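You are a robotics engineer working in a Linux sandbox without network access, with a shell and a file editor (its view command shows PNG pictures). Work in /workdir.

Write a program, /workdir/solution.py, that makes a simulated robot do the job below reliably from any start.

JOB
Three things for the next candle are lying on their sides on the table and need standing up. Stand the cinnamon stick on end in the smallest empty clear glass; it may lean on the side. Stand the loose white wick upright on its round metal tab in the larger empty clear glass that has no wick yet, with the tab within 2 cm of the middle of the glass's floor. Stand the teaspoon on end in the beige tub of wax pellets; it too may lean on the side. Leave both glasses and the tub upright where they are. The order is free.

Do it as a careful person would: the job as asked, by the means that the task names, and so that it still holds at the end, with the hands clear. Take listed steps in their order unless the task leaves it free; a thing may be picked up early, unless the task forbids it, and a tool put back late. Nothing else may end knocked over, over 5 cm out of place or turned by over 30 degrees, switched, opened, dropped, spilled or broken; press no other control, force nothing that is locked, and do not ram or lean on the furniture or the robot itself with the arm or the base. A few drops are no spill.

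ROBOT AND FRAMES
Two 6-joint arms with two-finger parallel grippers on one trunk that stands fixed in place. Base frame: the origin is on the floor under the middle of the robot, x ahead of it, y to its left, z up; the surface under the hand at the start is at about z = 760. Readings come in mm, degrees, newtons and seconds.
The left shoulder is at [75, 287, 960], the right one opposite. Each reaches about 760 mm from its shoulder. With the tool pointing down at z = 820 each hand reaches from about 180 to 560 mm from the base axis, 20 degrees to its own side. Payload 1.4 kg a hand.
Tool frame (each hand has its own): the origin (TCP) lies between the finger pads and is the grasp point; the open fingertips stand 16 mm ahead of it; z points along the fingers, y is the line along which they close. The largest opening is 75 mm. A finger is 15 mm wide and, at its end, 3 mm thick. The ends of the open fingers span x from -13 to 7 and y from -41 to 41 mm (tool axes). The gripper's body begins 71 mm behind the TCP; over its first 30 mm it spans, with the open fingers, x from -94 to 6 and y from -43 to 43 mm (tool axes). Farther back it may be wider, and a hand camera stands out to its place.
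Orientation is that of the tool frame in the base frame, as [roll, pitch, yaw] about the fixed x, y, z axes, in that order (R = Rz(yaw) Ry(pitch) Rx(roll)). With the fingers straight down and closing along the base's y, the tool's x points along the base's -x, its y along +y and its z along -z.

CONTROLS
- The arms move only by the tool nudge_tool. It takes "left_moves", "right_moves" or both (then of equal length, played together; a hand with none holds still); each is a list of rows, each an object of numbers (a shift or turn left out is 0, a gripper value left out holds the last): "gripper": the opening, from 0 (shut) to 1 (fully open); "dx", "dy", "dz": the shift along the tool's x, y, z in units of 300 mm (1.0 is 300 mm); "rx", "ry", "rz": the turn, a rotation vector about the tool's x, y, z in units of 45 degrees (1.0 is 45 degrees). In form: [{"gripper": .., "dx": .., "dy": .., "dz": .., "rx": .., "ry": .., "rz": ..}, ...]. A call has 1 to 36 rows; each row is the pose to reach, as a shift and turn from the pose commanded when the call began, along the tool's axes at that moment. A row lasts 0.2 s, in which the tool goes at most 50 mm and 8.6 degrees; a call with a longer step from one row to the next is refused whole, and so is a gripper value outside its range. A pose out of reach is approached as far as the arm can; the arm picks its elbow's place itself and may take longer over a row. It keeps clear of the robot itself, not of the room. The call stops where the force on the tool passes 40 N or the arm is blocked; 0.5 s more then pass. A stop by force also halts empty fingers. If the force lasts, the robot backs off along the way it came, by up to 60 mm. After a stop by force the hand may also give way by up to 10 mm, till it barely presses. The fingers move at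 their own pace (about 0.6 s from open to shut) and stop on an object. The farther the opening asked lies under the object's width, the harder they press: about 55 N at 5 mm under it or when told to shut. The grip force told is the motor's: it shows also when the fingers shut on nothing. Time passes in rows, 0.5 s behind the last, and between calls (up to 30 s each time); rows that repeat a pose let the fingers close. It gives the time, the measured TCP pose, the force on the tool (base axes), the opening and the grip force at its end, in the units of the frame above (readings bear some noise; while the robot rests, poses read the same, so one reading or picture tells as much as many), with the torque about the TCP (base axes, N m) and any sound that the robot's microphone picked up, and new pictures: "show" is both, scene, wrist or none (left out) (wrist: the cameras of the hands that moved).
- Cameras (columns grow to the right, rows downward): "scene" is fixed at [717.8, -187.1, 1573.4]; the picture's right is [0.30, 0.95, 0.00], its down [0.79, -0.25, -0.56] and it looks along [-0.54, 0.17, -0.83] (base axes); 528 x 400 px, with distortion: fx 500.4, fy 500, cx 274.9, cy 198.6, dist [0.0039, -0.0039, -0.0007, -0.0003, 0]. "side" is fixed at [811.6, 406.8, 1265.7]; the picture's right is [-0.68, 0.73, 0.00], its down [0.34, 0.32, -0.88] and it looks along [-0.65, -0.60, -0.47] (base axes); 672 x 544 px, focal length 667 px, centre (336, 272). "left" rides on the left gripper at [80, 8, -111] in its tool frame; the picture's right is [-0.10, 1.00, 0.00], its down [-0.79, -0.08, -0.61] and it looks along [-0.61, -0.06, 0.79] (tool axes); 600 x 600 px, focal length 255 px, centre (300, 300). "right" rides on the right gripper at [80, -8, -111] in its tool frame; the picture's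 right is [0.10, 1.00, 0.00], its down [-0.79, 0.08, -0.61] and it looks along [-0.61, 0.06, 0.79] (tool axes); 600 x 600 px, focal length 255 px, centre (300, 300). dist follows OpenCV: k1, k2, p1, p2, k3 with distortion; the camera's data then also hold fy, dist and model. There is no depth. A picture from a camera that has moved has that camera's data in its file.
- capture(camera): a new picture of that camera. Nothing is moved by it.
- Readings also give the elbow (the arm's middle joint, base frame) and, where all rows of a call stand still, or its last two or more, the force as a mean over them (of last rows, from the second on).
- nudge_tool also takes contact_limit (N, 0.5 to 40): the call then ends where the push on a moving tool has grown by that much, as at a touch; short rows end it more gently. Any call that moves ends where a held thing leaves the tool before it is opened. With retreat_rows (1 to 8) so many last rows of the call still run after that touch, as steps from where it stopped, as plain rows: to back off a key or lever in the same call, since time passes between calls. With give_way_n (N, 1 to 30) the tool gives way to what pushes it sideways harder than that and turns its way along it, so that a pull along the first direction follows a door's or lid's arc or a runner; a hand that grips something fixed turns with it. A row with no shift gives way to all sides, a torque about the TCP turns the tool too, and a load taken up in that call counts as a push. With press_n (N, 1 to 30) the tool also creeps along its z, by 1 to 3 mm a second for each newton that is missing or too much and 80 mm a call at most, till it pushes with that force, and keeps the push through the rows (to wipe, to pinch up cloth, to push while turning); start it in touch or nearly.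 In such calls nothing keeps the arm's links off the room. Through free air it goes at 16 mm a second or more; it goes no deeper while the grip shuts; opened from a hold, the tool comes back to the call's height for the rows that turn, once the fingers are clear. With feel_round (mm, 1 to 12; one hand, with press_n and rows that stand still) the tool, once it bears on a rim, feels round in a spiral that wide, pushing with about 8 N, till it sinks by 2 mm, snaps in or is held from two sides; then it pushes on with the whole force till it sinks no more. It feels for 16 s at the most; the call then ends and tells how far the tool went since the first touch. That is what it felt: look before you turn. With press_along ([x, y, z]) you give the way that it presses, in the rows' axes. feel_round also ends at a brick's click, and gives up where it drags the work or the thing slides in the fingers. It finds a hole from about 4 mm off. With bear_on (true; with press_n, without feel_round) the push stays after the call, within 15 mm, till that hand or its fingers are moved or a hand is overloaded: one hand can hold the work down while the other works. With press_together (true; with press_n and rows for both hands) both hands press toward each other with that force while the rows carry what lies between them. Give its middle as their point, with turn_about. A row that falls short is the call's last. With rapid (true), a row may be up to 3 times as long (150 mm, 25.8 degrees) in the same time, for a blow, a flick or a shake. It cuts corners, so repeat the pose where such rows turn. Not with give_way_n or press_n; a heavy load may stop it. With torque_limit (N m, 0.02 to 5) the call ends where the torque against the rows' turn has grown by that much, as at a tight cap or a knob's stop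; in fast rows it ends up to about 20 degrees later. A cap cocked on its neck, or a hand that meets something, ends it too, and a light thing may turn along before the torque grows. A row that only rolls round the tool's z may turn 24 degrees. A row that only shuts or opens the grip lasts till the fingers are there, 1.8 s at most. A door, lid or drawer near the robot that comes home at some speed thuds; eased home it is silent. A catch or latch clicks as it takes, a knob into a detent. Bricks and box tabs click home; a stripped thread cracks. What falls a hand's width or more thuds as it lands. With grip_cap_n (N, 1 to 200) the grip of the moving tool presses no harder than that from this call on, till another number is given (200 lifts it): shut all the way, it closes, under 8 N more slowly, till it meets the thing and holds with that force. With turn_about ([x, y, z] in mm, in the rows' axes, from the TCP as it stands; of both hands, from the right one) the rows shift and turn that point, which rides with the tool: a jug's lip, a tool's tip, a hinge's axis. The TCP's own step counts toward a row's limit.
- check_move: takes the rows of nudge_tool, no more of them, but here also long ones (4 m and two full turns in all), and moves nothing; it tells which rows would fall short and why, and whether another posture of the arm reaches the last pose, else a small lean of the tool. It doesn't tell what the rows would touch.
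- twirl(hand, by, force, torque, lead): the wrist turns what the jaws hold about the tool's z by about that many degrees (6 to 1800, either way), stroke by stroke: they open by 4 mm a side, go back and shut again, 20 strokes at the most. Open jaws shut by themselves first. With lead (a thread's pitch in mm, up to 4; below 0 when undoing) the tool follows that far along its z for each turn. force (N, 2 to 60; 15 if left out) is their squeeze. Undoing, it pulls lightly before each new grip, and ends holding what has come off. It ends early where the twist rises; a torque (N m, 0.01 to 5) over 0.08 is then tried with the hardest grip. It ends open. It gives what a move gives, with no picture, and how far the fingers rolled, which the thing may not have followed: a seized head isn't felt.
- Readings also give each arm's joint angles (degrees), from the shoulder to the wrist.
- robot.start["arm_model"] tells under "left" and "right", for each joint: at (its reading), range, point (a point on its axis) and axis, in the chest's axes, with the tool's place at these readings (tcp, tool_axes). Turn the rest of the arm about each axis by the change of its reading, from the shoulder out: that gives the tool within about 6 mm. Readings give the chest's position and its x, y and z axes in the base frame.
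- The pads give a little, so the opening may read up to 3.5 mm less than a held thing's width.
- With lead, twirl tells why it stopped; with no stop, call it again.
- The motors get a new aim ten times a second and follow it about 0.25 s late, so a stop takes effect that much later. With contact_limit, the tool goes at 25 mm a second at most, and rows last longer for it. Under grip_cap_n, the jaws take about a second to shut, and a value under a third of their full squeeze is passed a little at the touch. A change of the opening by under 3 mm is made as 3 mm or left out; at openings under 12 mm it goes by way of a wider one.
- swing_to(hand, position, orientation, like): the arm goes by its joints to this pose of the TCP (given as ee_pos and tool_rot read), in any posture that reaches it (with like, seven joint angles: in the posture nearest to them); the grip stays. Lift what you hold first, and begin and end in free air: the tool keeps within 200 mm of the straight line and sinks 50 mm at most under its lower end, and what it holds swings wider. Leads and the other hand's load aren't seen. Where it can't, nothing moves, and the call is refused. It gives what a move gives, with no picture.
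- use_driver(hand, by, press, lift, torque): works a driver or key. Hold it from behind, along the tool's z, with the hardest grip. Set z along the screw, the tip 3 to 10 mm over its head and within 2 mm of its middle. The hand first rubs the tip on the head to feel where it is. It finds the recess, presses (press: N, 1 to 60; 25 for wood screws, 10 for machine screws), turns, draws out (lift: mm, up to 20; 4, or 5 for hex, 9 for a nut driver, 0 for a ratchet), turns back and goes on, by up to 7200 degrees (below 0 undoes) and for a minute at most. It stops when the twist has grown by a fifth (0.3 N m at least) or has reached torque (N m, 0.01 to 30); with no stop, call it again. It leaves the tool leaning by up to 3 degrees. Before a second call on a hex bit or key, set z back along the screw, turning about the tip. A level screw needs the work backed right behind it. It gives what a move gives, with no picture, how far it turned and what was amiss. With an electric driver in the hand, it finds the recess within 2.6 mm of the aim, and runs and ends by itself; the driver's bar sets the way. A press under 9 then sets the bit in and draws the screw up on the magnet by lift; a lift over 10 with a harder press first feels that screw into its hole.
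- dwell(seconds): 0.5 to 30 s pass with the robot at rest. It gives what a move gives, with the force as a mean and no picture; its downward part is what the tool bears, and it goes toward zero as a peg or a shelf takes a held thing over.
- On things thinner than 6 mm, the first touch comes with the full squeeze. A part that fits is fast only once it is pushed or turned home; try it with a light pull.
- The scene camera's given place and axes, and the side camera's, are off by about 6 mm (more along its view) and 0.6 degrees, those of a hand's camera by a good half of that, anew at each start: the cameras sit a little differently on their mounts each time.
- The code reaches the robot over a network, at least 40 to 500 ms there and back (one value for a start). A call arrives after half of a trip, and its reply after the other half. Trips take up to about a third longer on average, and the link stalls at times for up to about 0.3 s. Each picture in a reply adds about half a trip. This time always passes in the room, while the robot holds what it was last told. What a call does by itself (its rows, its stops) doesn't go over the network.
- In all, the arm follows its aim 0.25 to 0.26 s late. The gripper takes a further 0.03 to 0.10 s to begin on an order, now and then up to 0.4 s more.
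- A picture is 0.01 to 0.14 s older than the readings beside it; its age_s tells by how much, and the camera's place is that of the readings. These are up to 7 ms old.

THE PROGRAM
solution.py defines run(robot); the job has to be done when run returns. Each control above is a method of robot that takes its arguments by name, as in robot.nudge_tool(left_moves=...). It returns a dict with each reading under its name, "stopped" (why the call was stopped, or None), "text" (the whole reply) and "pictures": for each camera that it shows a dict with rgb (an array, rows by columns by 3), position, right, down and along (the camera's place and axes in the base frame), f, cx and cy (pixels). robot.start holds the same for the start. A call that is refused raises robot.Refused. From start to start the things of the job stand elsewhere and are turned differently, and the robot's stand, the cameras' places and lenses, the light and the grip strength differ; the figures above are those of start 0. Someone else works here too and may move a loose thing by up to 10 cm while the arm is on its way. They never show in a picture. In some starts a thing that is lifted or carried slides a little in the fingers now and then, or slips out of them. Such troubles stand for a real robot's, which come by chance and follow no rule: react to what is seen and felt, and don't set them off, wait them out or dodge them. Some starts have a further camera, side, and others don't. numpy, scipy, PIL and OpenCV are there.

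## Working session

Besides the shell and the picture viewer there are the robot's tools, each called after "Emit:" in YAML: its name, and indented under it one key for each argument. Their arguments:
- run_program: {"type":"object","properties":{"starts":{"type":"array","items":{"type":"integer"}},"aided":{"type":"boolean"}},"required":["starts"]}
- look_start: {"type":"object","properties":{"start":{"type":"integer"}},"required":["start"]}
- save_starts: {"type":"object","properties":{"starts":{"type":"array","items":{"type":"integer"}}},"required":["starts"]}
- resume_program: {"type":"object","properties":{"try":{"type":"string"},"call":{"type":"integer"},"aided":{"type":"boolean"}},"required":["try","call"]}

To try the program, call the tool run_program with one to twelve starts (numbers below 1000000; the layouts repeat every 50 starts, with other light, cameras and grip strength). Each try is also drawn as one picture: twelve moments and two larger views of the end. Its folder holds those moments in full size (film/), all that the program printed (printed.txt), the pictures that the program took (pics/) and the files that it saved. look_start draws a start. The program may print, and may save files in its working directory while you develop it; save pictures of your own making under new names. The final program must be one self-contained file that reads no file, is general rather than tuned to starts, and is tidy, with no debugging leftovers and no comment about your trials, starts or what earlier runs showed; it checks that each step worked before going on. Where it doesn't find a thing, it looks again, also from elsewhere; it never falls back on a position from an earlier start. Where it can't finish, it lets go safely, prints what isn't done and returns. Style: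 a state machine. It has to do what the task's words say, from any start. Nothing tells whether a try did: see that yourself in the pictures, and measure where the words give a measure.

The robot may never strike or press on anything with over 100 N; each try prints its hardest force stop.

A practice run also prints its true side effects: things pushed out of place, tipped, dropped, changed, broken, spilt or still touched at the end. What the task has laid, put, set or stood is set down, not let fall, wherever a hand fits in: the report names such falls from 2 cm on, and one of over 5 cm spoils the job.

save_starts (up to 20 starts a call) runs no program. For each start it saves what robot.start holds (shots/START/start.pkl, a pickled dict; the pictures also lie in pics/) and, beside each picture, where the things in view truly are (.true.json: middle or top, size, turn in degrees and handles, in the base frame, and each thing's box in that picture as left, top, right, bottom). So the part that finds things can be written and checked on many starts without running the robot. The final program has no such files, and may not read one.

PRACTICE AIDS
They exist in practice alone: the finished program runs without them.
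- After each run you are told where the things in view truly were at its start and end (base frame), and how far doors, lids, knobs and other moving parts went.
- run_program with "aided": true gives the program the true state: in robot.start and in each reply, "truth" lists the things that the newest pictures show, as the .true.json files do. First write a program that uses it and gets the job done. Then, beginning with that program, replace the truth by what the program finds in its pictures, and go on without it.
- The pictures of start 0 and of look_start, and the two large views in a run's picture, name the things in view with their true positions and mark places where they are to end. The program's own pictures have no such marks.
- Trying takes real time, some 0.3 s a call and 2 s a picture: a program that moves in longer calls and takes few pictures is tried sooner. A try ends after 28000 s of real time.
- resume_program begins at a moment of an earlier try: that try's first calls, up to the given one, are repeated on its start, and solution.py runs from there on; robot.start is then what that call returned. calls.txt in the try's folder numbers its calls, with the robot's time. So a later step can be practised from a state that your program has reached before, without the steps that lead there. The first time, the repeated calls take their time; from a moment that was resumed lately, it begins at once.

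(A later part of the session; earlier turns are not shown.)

Emit:
run_program:
  starts: [231,232,235,239,241,242,243,244,246,248]

```text
start 231: the program ran to its end; ended at 575 s after 332 calls; force stops 0; side effects: none; picture: runs/034_start231/film.png
truly, at the start (base frame, mm): cinnamon stick middle [384.0, 128.0, 765.0], turned -51.0 degrees; votive glass top [522.0, 32.0, 767.0], turned -54.0 degrees; tabbed wick middle [410.0, 10.0, 765.0], turned -90.0 degrees; middle of the spare jar's floor top [498.0, -145.0, 767.0], turned -64.0 degrees; teaspoon middle [386.0, 296.0, 767.0], turned 155.0 degrees; wax pellet tub middle [530.0, 210.0, 804.0], turned -90.0 degrees; spare jar middle [498.0, -145.0, 801.0], turned -64.0 degrees; votive glass middle [522.0, 32.0, 791.0], turned -54.0 degrees; rosewood chopstick middle [652.0, 216.0, 843.0], turned 77.0 degrees; rose petal middle [579.0, 304.0, 763.0], turned 8.0 degrees; right table drawer middle [492.0, 150.0, 648.0], slid to 0.0 (shut 0.0, open 320.0); rose petal middle [594.0, 317.0, 763.0], turned 6.0 degrees; rose petal middle [615.0, 291.0, 763.0], turned -119.0 degrees; rose petal middle [612.0, 299.0, 763.0], turned 11.0 degrees; amber candle jar middle [659.0, 193.0, 817.0], turned -90.0 degrees; rose petal middle [621.0, 304.0, 763.0], turned -80.0 degrees
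truly, at the end (base frame, mm): cinnamon stick middle [527.0, 27.0, 809.0], turned 129.0 degrees; votive glass top [523.0, 31.0, 767.0], turned -53.0 degrees; tabbed wick middle [500.0, -148.0, 827.0], turned -60.0 degrees; middle of the spare jar's floor top [498.0, -145.0, 767.0], turned -64.0 degrees; teaspoon middle [534.0, 210.0, 838.0], turned 99.0 degrees; wax tub top [530.0, 210.0, 764.0], turned -90.0 degrees; wax pellet tub middle [530.0, 210.0, 804.0], turned -90.0 degrees; spare jar middle [498.0, -145.0, 801.0], turned -64.0 degrees; rose petal middle [579.0, 304.0, 763.0], turned 8.0 degrees; rosewood chopstick middle [652.0, 216.0, 843.0], turned 77.0 degrees; rose petal middle [594.0, 317.0, 763.0], turned 6.0 degrees; rose petal middle [612.0, 299.0, 763.0], turned 11.0 degrees; rose petal middle [615.0, 291.0, 763.0], turned -119.0 degrees; rose petal middle [621.0, 304.0, 763.0], turned -80.0 degrees; rose petal middle [637.0, 298.0, 763.0], turned -57.0 degrees; votive glass middle [523.0, 31.0, 791.0], turned -53.0 degrees
truly, parts that move: right table drawer slides from 0 (shut) to 320 (open) mm: 0 at the start, 0 to 0 on the way, 0 at the end
Done: standing the cinnamon stick in the small glass.
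Done: standing the wick in the larger glass.
Done: standing the teaspoon in the tub.

start 232: the program ran to its end; ended at 593 s after 304 calls; force stops 0; side effects: none; picture: runs/034_start232/film.png
truly, at the start (base frame, mm): cinnamon stick middle [448.0, -128.0, 765.0], turned -33.0 degrees; votive glass top [639.0, -72.0, 767.0], turned -132.0 degrees; tabbed wick middle [510.0, -90.0, 765.0], turned -90.0 degrees; middle of the spare jar's floor top [524.0, -243.0, 767.0], turned -54.0 degrees; teaspoon middle [502.0, 208.0, 767.0], turned 91.0 degrees; spare jar middle [524.0, -243.0, 801.0], turned -54.0 degrees; wax pellet tub middle [630.0, 110.0, 804.0], turned -90.0 degrees; votive glass middle [639.0, -72.0, 791.0], turned -132.0 degrees; rose petal middle [679.0, 204.0, 763.0], turned 8.0 degrees
truly, at the end (base frame, mm): cinnamon stick middle [640.0, -72.0, 809.0], turned 5.0 degrees; votive glass top [639.0, -72.0, 767.0], turned -132.0 degrees; tabbed wick middle [526.0, -245.0, 827.0], turned -123.0 degrees; middle of the spare jar's floor top [524.0, -243.0, 767.0], turned -54.0 degrees; teaspoon middle [632.0, 107.0, 840.0], turned 89.0 degrees; wax tub top [630.0, 110.0, 764.0], turned -90.0 degrees; spare jar middle [524.0, -243.0, 801.0], turned -54.0 degrees; wax pellet tub middle [630.0, 110.0, 804.0], turned -90.0 degrees; rose petal middle [679.0, 204.0, 763.0], turned 8.0 degrees; votive glass middle [639.0, -72.0, 791.0], turned -132.0 degrees; rose petal middle [694.0, 217.0, 763.0], turned 6.0 degrees
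truly, parts that move: right table drawer slides from 0 (shut) to 320 (open) mm: 0 at the start, 0 to 0 on the way, 0 at the end
Done: standing the cinnamon stick in the small glass.
Done: standing the wick in the larger glass.
Done: standing the teaspoon in the tub.

start 235: the program ran to its end; ended at 622 s after 334 calls; force stops 0; side effects: none; picture: runs/034_start235/film.png
truly, at the start (base frame, mm): cinnamon stick middle [379.0, 76.0, 765.0], turned 35.0 degrees; votive glass top [521.0, 39.0, 767.0], turned 63.0 degrees; tabbed wick middle [410.0, -40.0, 765.0], turned -90.0 degrees; middle of the spare jar's floor top [493.0, -216.0, 767.0], turned -66.0 degrees; teaspoon middle [389.0, 272.0, 767.0], turned 29.0 degrees; wax pellet tub middle [530.0, 160.0, 804.0], turned -90.0 degrees; spare jar middle [493.0, -216.0, 801.0], turned -66.0 degrees; votive glass middle [521.0, 39.0, 791.0], turned 63.0 degrees; rose petal middle [579.0, 254.0, 763.0], turned 8.0 degrees; rose petal middle [594.0, 267.0, 763.0], turned 6.0 degrees; rosewood chopstick middle [652.0, 166.0, 843.0], turned 77.0 degrees; rose petal middle [612.0, 249.0, 763.0], turned 11.0 degrees; rose petal middle [621.0, 254.0, 763.0], turned -80.0 degrees; rose petal middle [637.0, 248.0, 763.0], turned -57.0 degrees; amber candle jar middle [659.0, 143.0, 817.0], turned -90.0 degrees; right table drawer middle [492.0, 100.0, 648.0], slid to 0.0 (shut 0.0, open 320.0)
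truly, at the end (base frame, mm): cinnamon stick middle [525.0, 35.0, 809.0], turned 147.0 degrees; votive glass top [521.0, 39.0, 767.0], turned 63.0 degrees; tabbed wick middle [496.0, -217.0, 827.0], turned 29.0 degrees; middle of the spare jar's floor top [493.0, -216.0, 767.0], turned -66.0 degrees; teaspoon middle [538.0, 159.0, 840.0], turned 118.0 degrees; wax tub top [530.0, 160.0, 764.0], turned -90.0 degrees; spare jar middle [493.0, -216.0, 801.0], turned -66.0 degrees; wax pellet tub middle [530.0, 160.0, 804.0], turned -90.0 degrees; rose petal middle [579.0, 254.0, 763.0], turned 8.0 degrees; rose petal middle [594.0, 267.0, 763.0], turned 6.0 degrees; rose petal middle [612.0, 249.0, 763.0], turned 11.0 degrees; rosewood chopstick middle [652.0, 166.0, 843.0], turned 77.0 degrees; rose petal middle [621.0, 254.0, 763.0], turned -80.0 degrees; rose petal middle [637.0, 248.0, 763.0], turned -57.0 degrees; votive glass middle [521.0, 39.0, 791.0], turned 63.0 degrees; amber candle jar middle [659.0, 143.0, 817.0], turned -90.0 degrees
truly, parts that move: right table drawer slides from 0 (shut) to 320 (open) mm: 0 at the start, 0 to 0 on the way, 0 at the end
Done: standing the cinnamon stick in the small glass.
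Done: standing the wick in the larger glass.
Done: standing the teaspoon in the tub.

start 239: the program ran to its end; ended at 440 s after 247 calls; force stops 0; side effects: none; picture: runs/034_start239/film.png
truly, at the start (base frame, mm): cinnamon stick middle [294.0, 0.0, 765.0], turned 83.0 degrees; votive glass top [505.0, 28.0, 767.0], turned 118.0 degrees; tabbed wick middle [360.0, 10.0, 765.0], turned -90.0 degrees; middle of the spare jar's floor top [518.0, -136.0, 767.0], turned 146.0 degrees; teaspoon middle [322.0, 243.0, 767.0], turned -73.0 degrees; wax pellet tub middle [480.0, 210.0, 804.0], turned -90.0 degrees; spare jar middle [518.0, -136.0, 801.0], turned 146.0 degrees; votive glass middle [505.0, 28.0, 791.0], turned 118.0 degrees; rosewood chopstick middle [602.0, 216.0, 843.0], turned 78.0 degrees; rose petal middle [529.0, 304.0, 763.0], turned 8.0 degrees; rose petal middle [544.0, 318.0, 763.0], turned 6.0 degrees; amber candle jar middle [609.0, 193.0, 817.0], turned -90.0 degrees; rose petal middle [562.0, 299.0, 763.0], turned 11.0 degrees; right table drawer middle [442.0, 150.0, 648.0], slid to 0.0 (shut 0.0, open 320.0); rose petal middle [571.0, 305.0, 763.0], turned -80.0 degrees; rose petal middle [587.0, 298.0, 763.0], turned -57.0 degrees
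truly, at the end (base frame, mm): cinnamon stick middle [509.0, 23.0, 809.0], turned 130.0 degrees; votive glass top [506.0, 28.0, 767.0], turned 118.0 degrees; tabbed wick middle [520.0, -140.0, 827.0], turned -52.0 degrees; middle of the spare jar's floor top [518.0, -136.0, 767.0], turned 146.0 degrees; teaspoon middle [485.0, 209.0, 838.0], turned 140.0 degrees; wax pellet tub middle [480.0, 210.0, 804.0], turned -90.0 degrees; rosewood chopstick middle [602.0, 216.0, 843.0], turned 78.0 degrees; rose petal middle [529.0, 304.0, 763.0], turned 8.0 degrees; spare jar middle [518.0, -136.0, 801.0], turned 146.0 degrees; rose petal middle [544.0, 318.0, 763.0], turned 6.0 degrees; rose petal middle [562.0, 299.0, 763.0], turned 11.0 degrees; rose petal middle [571.0, 305.0, 763.0], turned -80.0 degrees; rose petal middle [587.0, 298.0, 763.0], turned -57.0 degrees; amber candle jar middle [609.0, 193.0, 817.0], turned -90.0 degrees; rose petal middle [621.0, 258.0, 762.0], turned 7.0 degrees; rose bud middle [651.0, 275.0, 765.0], turned -79.0 degrees
truly, parts that move: right table drawer slides from 0 (shut) to 320 (open) mm: 0 at the start, 0 to 0 on the way, 0 at the end
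Done: standing the cinnamon stick in the small glass.
Done: standing the wick in the larger glass.
Done: standing the teaspoon in the tub.

start 241: the program ran to its end; ended at 562 s after 296 calls; force stops 0; side effects: none; picture: runs/034_start241/film.png
truly, at the start (base frame, mm): cinnamon stick middle [380.0, 90.0, 765.0], turned -90.0 degrees; votive glass top [587.0, 43.0, 767.0], turned 20.0 degrees; tabbed wick middle [410.0, 10.0, 765.0], turned -90.0 degrees; middle of the spare jar's floor top [667.0, -57.0, 767.0], turned 5.0 degrees; teaspoon middle [420.0, 278.0, 767.0], turned -67.0 degrees; wax pellet tub middle [530.0, 210.0, 804.0], turned -90.0 degrees; rose petal middle [579.0, 304.0, 763.0], turned 8.0 degrees; rosewood chopstick middle [652.0, 216.0, 843.0], turned 78.0 degrees; rose petal middle [612.0, 299.0, 763.0], turned 11.0 degrees; rose petal middle [614.0, 291.0, 763.0], turned -119.0 degrees; rose petal middle [621.0, 305.0, 763.0], turned -80.0 degrees; votive glass middle [587.0, 43.0, 791.0], turned 20.0 degrees; rose petal middle [637.0, 298.0, 763.0], turned -57.0 degrees; amber candle jar middle [659.0, 193.0, 817.0], turned -90.0 degrees; rose petal middle [671.0, 258.0, 762.0], turned 7.0 degrees; rose petal middle [695.0, 244.0, 762.0], turned -51.0 degrees
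truly, at the end (base frame, mm): cinnamon stick middle [586.0, 41.0, 809.0], turned -151.0 degrees; votive glass top [587.0, 43.0, 767.0], turned 21.0 degrees; tabbed wick middle [669.0, -60.0, 827.0], turned -19.0 degrees; middle of the spare jar's floor top [667.0, -57.0, 767.0], turned 6.0 degrees; teaspoon middle [533.0, 211.0, 837.0], turned 116.0 degrees; wax tub top [530.0, 210.0, 764.0], turned -90.0 degrees; wax pellet tub middle [530.0, 210.0, 804.0], turned -90.0 degrees; rose petal middle [579.0, 304.0, 763.0], turned 8.0 degrees; rose petal middle [594.0, 318.0, 763.0], turned 6.0 degrees; rosewood chopstick middle [652.0, 216.0, 843.0], turned 78.0 degrees; rose petal middle [607.0, 314.0, 762.0], turned -170.0 degrees; rose petal middle [612.0, 299.0, 763.0], turned 11.0 degrees; rose petal middle [614.0, 291.0, 763.0], turned -119.0 degrees; rose petal middle [615.0, 314.0, 762.0], turned -54.0 degrees; rose petal middle [621.0, 305.0, 763.0], turned -80.0 degrees; rose petal middle [637.0, 298.0, 763.0], turned -57.0 degrees
Trouble: the left arm stopped in row 12 (left hand): the held thing left the tool; the commanded pose is now the measured one
Done: standing the cinnamon stick in the small glass.
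Done: standing the wick in the larger glass.
Done: standing the teaspoon in the tub.

start 242: the program ran to its end; ended at 605 s after 326 calls; force stops 0; side effects: none; picture: runs/034_start242/film.png
truly, at the start (base frame, mm): cinnamon stick middle [330.0, -10.0, 765.0], turned -90.0 degrees; votive glass top [512.0, -45.0, 767.0], turned 81.0 degrees; tabbed wick middle [360.0, -90.0, 765.0], turned -90.0 degrees; middle of the spare jar's floor top [459.0, -151.0, 767.0], turned 121.0 degrees; teaspoon middle [301.0, 143.0, 767.0], turned -72.0 degrees; spare jar middle [459.0, -151.0, 801.0], turned 121.0 degrees; wax pellet tub middle [480.0, 110.0, 804.0], turned -90.0 degrees; votive glass middle [512.0, -45.0, 791.0], turned 81.0 degrees; rosewood chopstick middle [602.0, 116.0, 843.0], turned 77.0 degrees; rose petal middle [529.0, 204.0, 763.0], turned 8.0 degrees; rose petal middle [544.0, 218.0, 763.0], turned 6.0 degrees; rose petal middle [565.0, 191.0, 763.0], turned -119.0 degrees; rose petal middle [562.0, 199.0, 763.0], turned 11.0 degrees; amber candle jar middle [609.0, 93.0, 817.0], turned -90.0 degrees; rose petal middle [571.0, 205.0, 763.0], turned -80.0 degrees; rose petal middle [587.0, 198.0, 763.0], turned -57.0 degrees
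truly, at the end (base frame, mm): cinnamon stick middle [518.0, -42.0, 809.0], turned -46.0 degrees; votive glass top [512.0, -45.0, 767.0], turned 81.0 degrees; tabbed wick middle [462.0, -152.0, 827.0], turned 50.0 degrees; middle of the spare jar's floor top [459.0, -151.0, 767.0], turned 121.0 degrees; teaspoon middle [483.0, 106.0, 839.0], turned 149.0 degrees; wax tub top [480.0, 110.0, 764.0], turned -90.0 degrees; spare jar middle [459.0, -151.0, 801.0], turned 121.0 degrees; wax pellet tub middle [480.0, 110.0, 804.0], turned -90.0 degrees; rose petal middle [529.0, 204.0, 763.0], turned 8.0 degrees; rose petal middle [544.0, 218.0, 763.0], turned 6.0 degrees; rose petal middle [557.0, 214.0, 762.0], turned -170.0 degrees; rose petal middle [565.0, 213.0, 762.0], turned -54.0 degrees; rose petal middle [562.0, 199.0, 763.0], turned 11.0 degrees; rose petal middle [565.0, 191.0, 763.0], turned -119.0 degrees; rose petal middle [571.0, 205.0, 763.0], turned -80.0 degrees; rosewood chopstick middle [602.0, 116.0, 843.0], turned 77.0 degrees
Done: standing the cinnamon stick in the small glass.
Done: standing the wick in the larger glass.
Done: standing the teaspoon in the tub.

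start 243: the program ran to its end; ended at 1141 s after 577 calls; force stops 0; side effects: none; picture: runs/034_start243/film.png
truly, at the start (base frame, mm): cinnamon stick middle [332.0, 93.0, 765.0], turned 7.0 degrees; votive glass top [498.0, -43.0, 767.0], turned 22.0 degrees; tabbed wick middle [360.0, -40.0, 765.0], turned -90.0 degrees; middle of the spare jar's floor top [540.0, -179.0, 767.0], turned -71.0 degrees; teaspoon middle [397.0, 279.0, 767.0], turned 160.0 degrees; wax pellet tub middle [480.0, 160.0, 804.0], turned -90.0 degrees; rose petal middle [529.0, 254.0, 763.0], turned 8.0 degrees; votive glass middle [498.0, -43.0, 791.0], turned 22.0 degrees; rosewood chopstick middle [602.0, 166.0, 843.0], turned 78.0 degrees; rose petal middle [544.0, 268.0, 763.0], turned 6.0 degrees; rose petal middle [562.0, 249.0, 763.0], turned 11.0 degrees; rose petal middle [564.0, 241.0, 763.0], turned -119.0 degrees; rose petal middle [571.0, 255.0, 763.0], turned -80.0 degrees; rose petal middle [587.0, 248.0, 763.0], turned -57.0 degrees; amber candle jar middle [609.0, 143.0, 817.0], turned -90.0 degrees; spare jar middle [540.0, -179.0, 801.0], turned -71.0 degrees
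truly, at the end (base frame, mm): cinnamon stick middle [504.0, -48.0, 809.0], turned 129.0 degrees; votive glass top [499.0, -44.0, 767.0], turned 23.0 degrees; tabbed wick middle [543.0, -181.0, 827.0], turned -89.0 degrees; middle of the spare jar's floor top [540.0, -179.0, 767.0], turned -71.0 degrees; teaspoon middle [484.0, 157.0, 838.0], turned 133.0 degrees; wax tub top [480.0, 160.0, 764.0], turned -90.0 degrees; wax pellet tub middle [480.0, 160.0, 804.0], turned -90.0 degrees; spare jar middle [540.0, -179.0, 801.0], turned -71.0 degrees; rose petal middle [529.0, 254.0, 763.0], turned 8.0 degrees; rose petal middle [544.0, 268.0, 763.0], turned 6.0 degrees; rosewood chopstick middle [602.0, 166.0, 843.0], turned 78.0 degrees; rose petal middle [562.0, 249.0, 763.0], turned 11.0 degrees; rose petal middle [564.0, 241.0, 763.0], turned -119.0 degrees; rose petal middle [571.0, 255.0, 763.0], turned -80.0 degrees; rose petal middle [587.0, 248.0, 763.0], turned -57.0 degrees; votive glass middle [499.0, -44.0, 791.0], turned 23.0 degrees
Trouble: the left arm stopped in row 6 (left hand): the held thing left the tool; the commanded pose is now the measured one
Trouble: the left arm stopped in row 6 (left hand): the held thing left the tool; the commanded pose is now the measured one
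Done: standing the cinnamon stick in the small glass.
Done: standing the wick in the larger glass.
Done: standing the teaspoon in the tub.

start 244: the program ran to its end; ended at 685 s after 304 calls; force stops 0; side effects: none; picture: runs/034_start244/film.png
truly, at the start (base frame, mm): cinnamon stick middle [380.0, 40.0, 765.0], turned -90.0 degrees; votive glass top [535.0, -27.0, 767.0], turned 120.0 degrees; tabbed wick middle [410.0, -40.0, 765.0], turned -90.0 degrees; middle of the spare jar's floor top [467.0, -228.0, 767.0], turned -138.0 degrees; teaspoon middle [308.0, 36.0, 767.0], turned 122.0 degrees; spare jar middle [467.0, -228.0, 801.0], turned -138.0 degrees; wax pellet tub middle [530.0, 160.0, 804.0], turned -90.0 degrees; votive glass middle [535.0, -27.0, 791.0], turned 120.0 degrees; rosewood chopstick middle [652.0, 166.0, 843.0], turned 77.0 degrees; rose petal middle [579.0, 254.0, 763.0], turned 8.0 degrees; rose petal middle [594.0, 267.0, 763.0], turned 6.0 degrees; rose petal middle [615.0, 241.0, 763.0], turned -119.0 degrees; rose petal middle [612.0, 249.0, 763.0], turned 11.0 degrees; rose petal middle [607.0, 264.0, 762.0], turned -170.0 degrees; amber candle jar middle [659.0, 143.0, 817.0], turned -90.0 degrees; rose petal middle [621.0, 254.0, 763.0], turned -80.0 degrees
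truly, at the end (base frame, mm): cinnamon stick middle [534.0, -30.0, 809.0], turned 131.0 degrees; votive glass top [535.0, -27.0, 767.0], turned 121.0 degrees; tabbed wick middle [471.0, -230.0, 827.0], turned 17.0 degrees; middle of the spare jar's floor top [467.0, -228.0, 767.0], turned -138.0 degrees; teaspoon middle [536.0, 160.0, 839.0], turned -116.0 degrees; wax tub top [530.0, 160.0, 764.0], turned -90.0 degrees; spare jar middle [467.0, -228.0, 801.0], turned -138.0 degrees; wax pellet tub middle [530.0, 160.0, 804.0], turned -90.0 degrees; rose petal middle [579.0, 254.0, 763.0], turned 8.0 degrees; rose petal middle [594.0, 267.0, 763.0], turned 6.0 degrees; rose petal middle [607.0, 264.0, 762.0], turned -170.0 degrees; rose petal middle [612.0, 249.0, 763.0], turned 11.0 degrees; rosewood chopstick middle [652.0, 166.0, 843.0], turned 77.0 degrees; rose petal middle [615.0, 241.0, 763.0], turned -119.0 degrees; rose petal middle [621.0, 254.0, 763.0], turned -80.0 degrees; rose petal middle [637.0, 248.0, 763.0], turned -57.0 degrees
Done: standing the cinnamon stick in the small glass.
Done: standing the wick in the larger glass.
Done: standing the teaspoon in the tub.

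start 246: the program ran to its end; ended at 630 s after 374 calls; force stops 0; side effects: none; picture: runs/034_start246/film.png
truly, at the start (base frame, mm): cinnamon stick middle [270.0, 50.0, 765.0], turned 7.0 degrees; votive glass top [449.0, -50.0, 767.0], turned -121.0 degrees; tabbed wick middle [310.0, -40.0, 765.0], turned -90.0 degrees; middle of the spare jar's floor top [491.0, -235.0, 767.0], turned -148.0 degrees; teaspoon middle [324.0, 279.0, 767.0], turned 96.0 degrees; wax pellet tub middle [430.0, 160.0, 804.0], turned -90.0 degrees; votive glass middle [449.0, -50.0, 791.0], turned -121.0 degrees; rosewood chopstick middle [552.0, 166.0, 843.0], turned 77.0 degrees; spare jar middle [491.0, -235.0, 801.0], turned -148.0 degrees; rose petal middle [479.0, 254.0, 763.0], turned 8.0 degrees; rose petal middle [494.0, 268.0, 763.0], turned 6.0 degrees; amber candle jar middle [559.0, 143.0, 817.0], turned -90.0 degrees; rose petal middle [512.0, 249.0, 763.0], turned 11.0 degrees; rose petal middle [521.0, 255.0, 763.0], turned -80.0 degrees; rose petal middle [537.0, 248.0, 763.0], turned -57.0 degrees; right table drawer middle [392.0, 100.0, 648.0], slid to 0.0 (shut 0.0, open 320.0)
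truly, at the end (base frame, mm): cinnamon stick middle [455.0, -55.0, 809.0], turned -50.0 degrees; votive glass top [450.0, -51.0, 767.0], turned -121.0 degrees; tabbed wick middle [494.0, -236.0, 827.0], turned -51.0 degrees; middle of the spare jar's floor top [491.0, -235.0, 767.0], turned -148.0 degrees; teaspoon middle [435.0, 159.0, 839.0], turned 101.0 degrees; spare jar middle [491.0, -235.0, 801.0], turned -148.0 degrees; wax pellet tub middle [430.0, 160.0, 804.0], turned -90.0 degrees; rose petal middle [479.0, 254.0, 763.0], turned 8.0 degrees; rosewood chopstick middle [552.0, 166.0, 843.0], turned 77.0 degrees; rose petal middle [494.0, 268.0, 763.0], turned 6.0 degrees; rose petal middle [507.0, 264.0, 762.0], turned -170.0 degrees; rose petal middle [512.0, 249.0, 763.0], turned 11.0 degrees; rose petal middle [515.0, 263.0, 762.0], turned -54.0 degrees; rose petal middle [515.0, 241.0, 763.0], turned -119.0 degrees; rose petal middle [521.0, 255.0, 763.0], turned -80.0 degrees; rose petal middle [537.0, 248.0, 763.0], turned -57.0 degrees
truly, parts that move: right table drawer slides from 0 (shut) to 320 (open) mm: 0 at the start, 0 to 0 on the way, 0 at the end
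Done: standing the cinnamon stick in the small glass.
Done: standing the wick in the larger glass.
Done: standing the teaspoon in the tub.

start 248: the program ran to its end; ended at 421 s after 234 calls; force stops 0; side effects: none; picture: runs/034_start248/film.png
truly, at the start (base frame, mm): cinnamon stick middle [323.0, -66.0, 765.0], turned -82.0 degrees; votive glass top [497.0, -95.0, 767.0], turned 13.0 degrees; tabbed wick middle [360.0, -90.0, 765.0], turned -90.0 degrees; middle of the spare jar's floor top [614.0, -86.0, 767.0], turned 65.0 degrees; teaspoon middle [293.0, 203.0, 767.0], turned 105.0 degrees; wax pellet tub middle [473.0, 90.0, 804.0], turned -93.0 degrees; votive glass middle [497.0, -95.0, 791.0], turned 13.0 degrees; rosewood chopstick middle [602.0, 116.0, 843.0], turned 78.0 degrees; rose petal middle [529.0, 204.0, 763.0], turned 8.0 degrees; rose petal middle [544.0, 218.0, 763.0], turned 6.0 degrees; rose petal middle [562.0, 199.0, 763.0], turned 11.0 degrees; amber candle jar middle [609.0, 93.0, 817.0], turned -90.0 degrees; rose petal middle [571.0, 205.0, 763.0], turned -80.0 degrees; spare jar middle [614.0, -86.0, 801.0], turned 65.0 degrees; rose petal middle [587.0, 198.0, 763.0], turned -57.0 degrees; rose petal middle [621.0, 158.0, 762.0], turned 7.0 degrees
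truly, at the end (base frame, mm): cinnamon stick middle [499.0, -97.0, 809.0], turned 93.0 degrees; votive glass top [497.0, -95.0, 767.0], turned 13.0 degrees; tabbed wick middle [618.0, -87.0, 827.0], turned 37.0 degrees; middle of the spare jar's floor top [614.0, -86.0, 767.0], turned 65.0 degrees; teaspoon middle [473.0, 90.0, 838.0], turned 144.0 degrees; wax tub top [473.0, 90.0, 764.0], turned -93.0 degrees; rose petal middle [529.0, 204.0, 763.0], turned 8.0 degrees; wax pellet tub middle [473.0, 90.0, 804.0], turned -93.0 degrees; rose petal middle [544.0, 218.0, 763.0], turned 6.0 degrees; votive glass middle [497.0, -95.0, 791.0], turned 13.0 degrees; rose petal middle [557.0, 214.0, 762.0], turned -170.0 degrees; rose petal middle [565.0, 214.0, 762.0], turned -54.0 degrees; rose petal middle [562.0, 199.0, 763.0], turned 11.0 degrees; rose petal middle [564.0, 191.0, 763.0], turned -119.0 degrees; rose petal middle [571.0, 205.0, 763.0], turned -80.0 degrees; rosewood chopstick middle [602.0, 116.0, 843.0], turned 78.0 degrees
Done: standing the cinnamon stick in the small glass.
Done: standing the wick in the larger glass.
Done: standing the teaspoon in the tub.
```

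```bash
cd /workdir && cmp solution.py dev/solution_031.py && echo same && python3 -m py_compile solution.py && wc -l solution.py && grep -nE "open\(|truth|pickle|imwrite|imread" solution.py | head
```

```text
same
1642 solution.py
```

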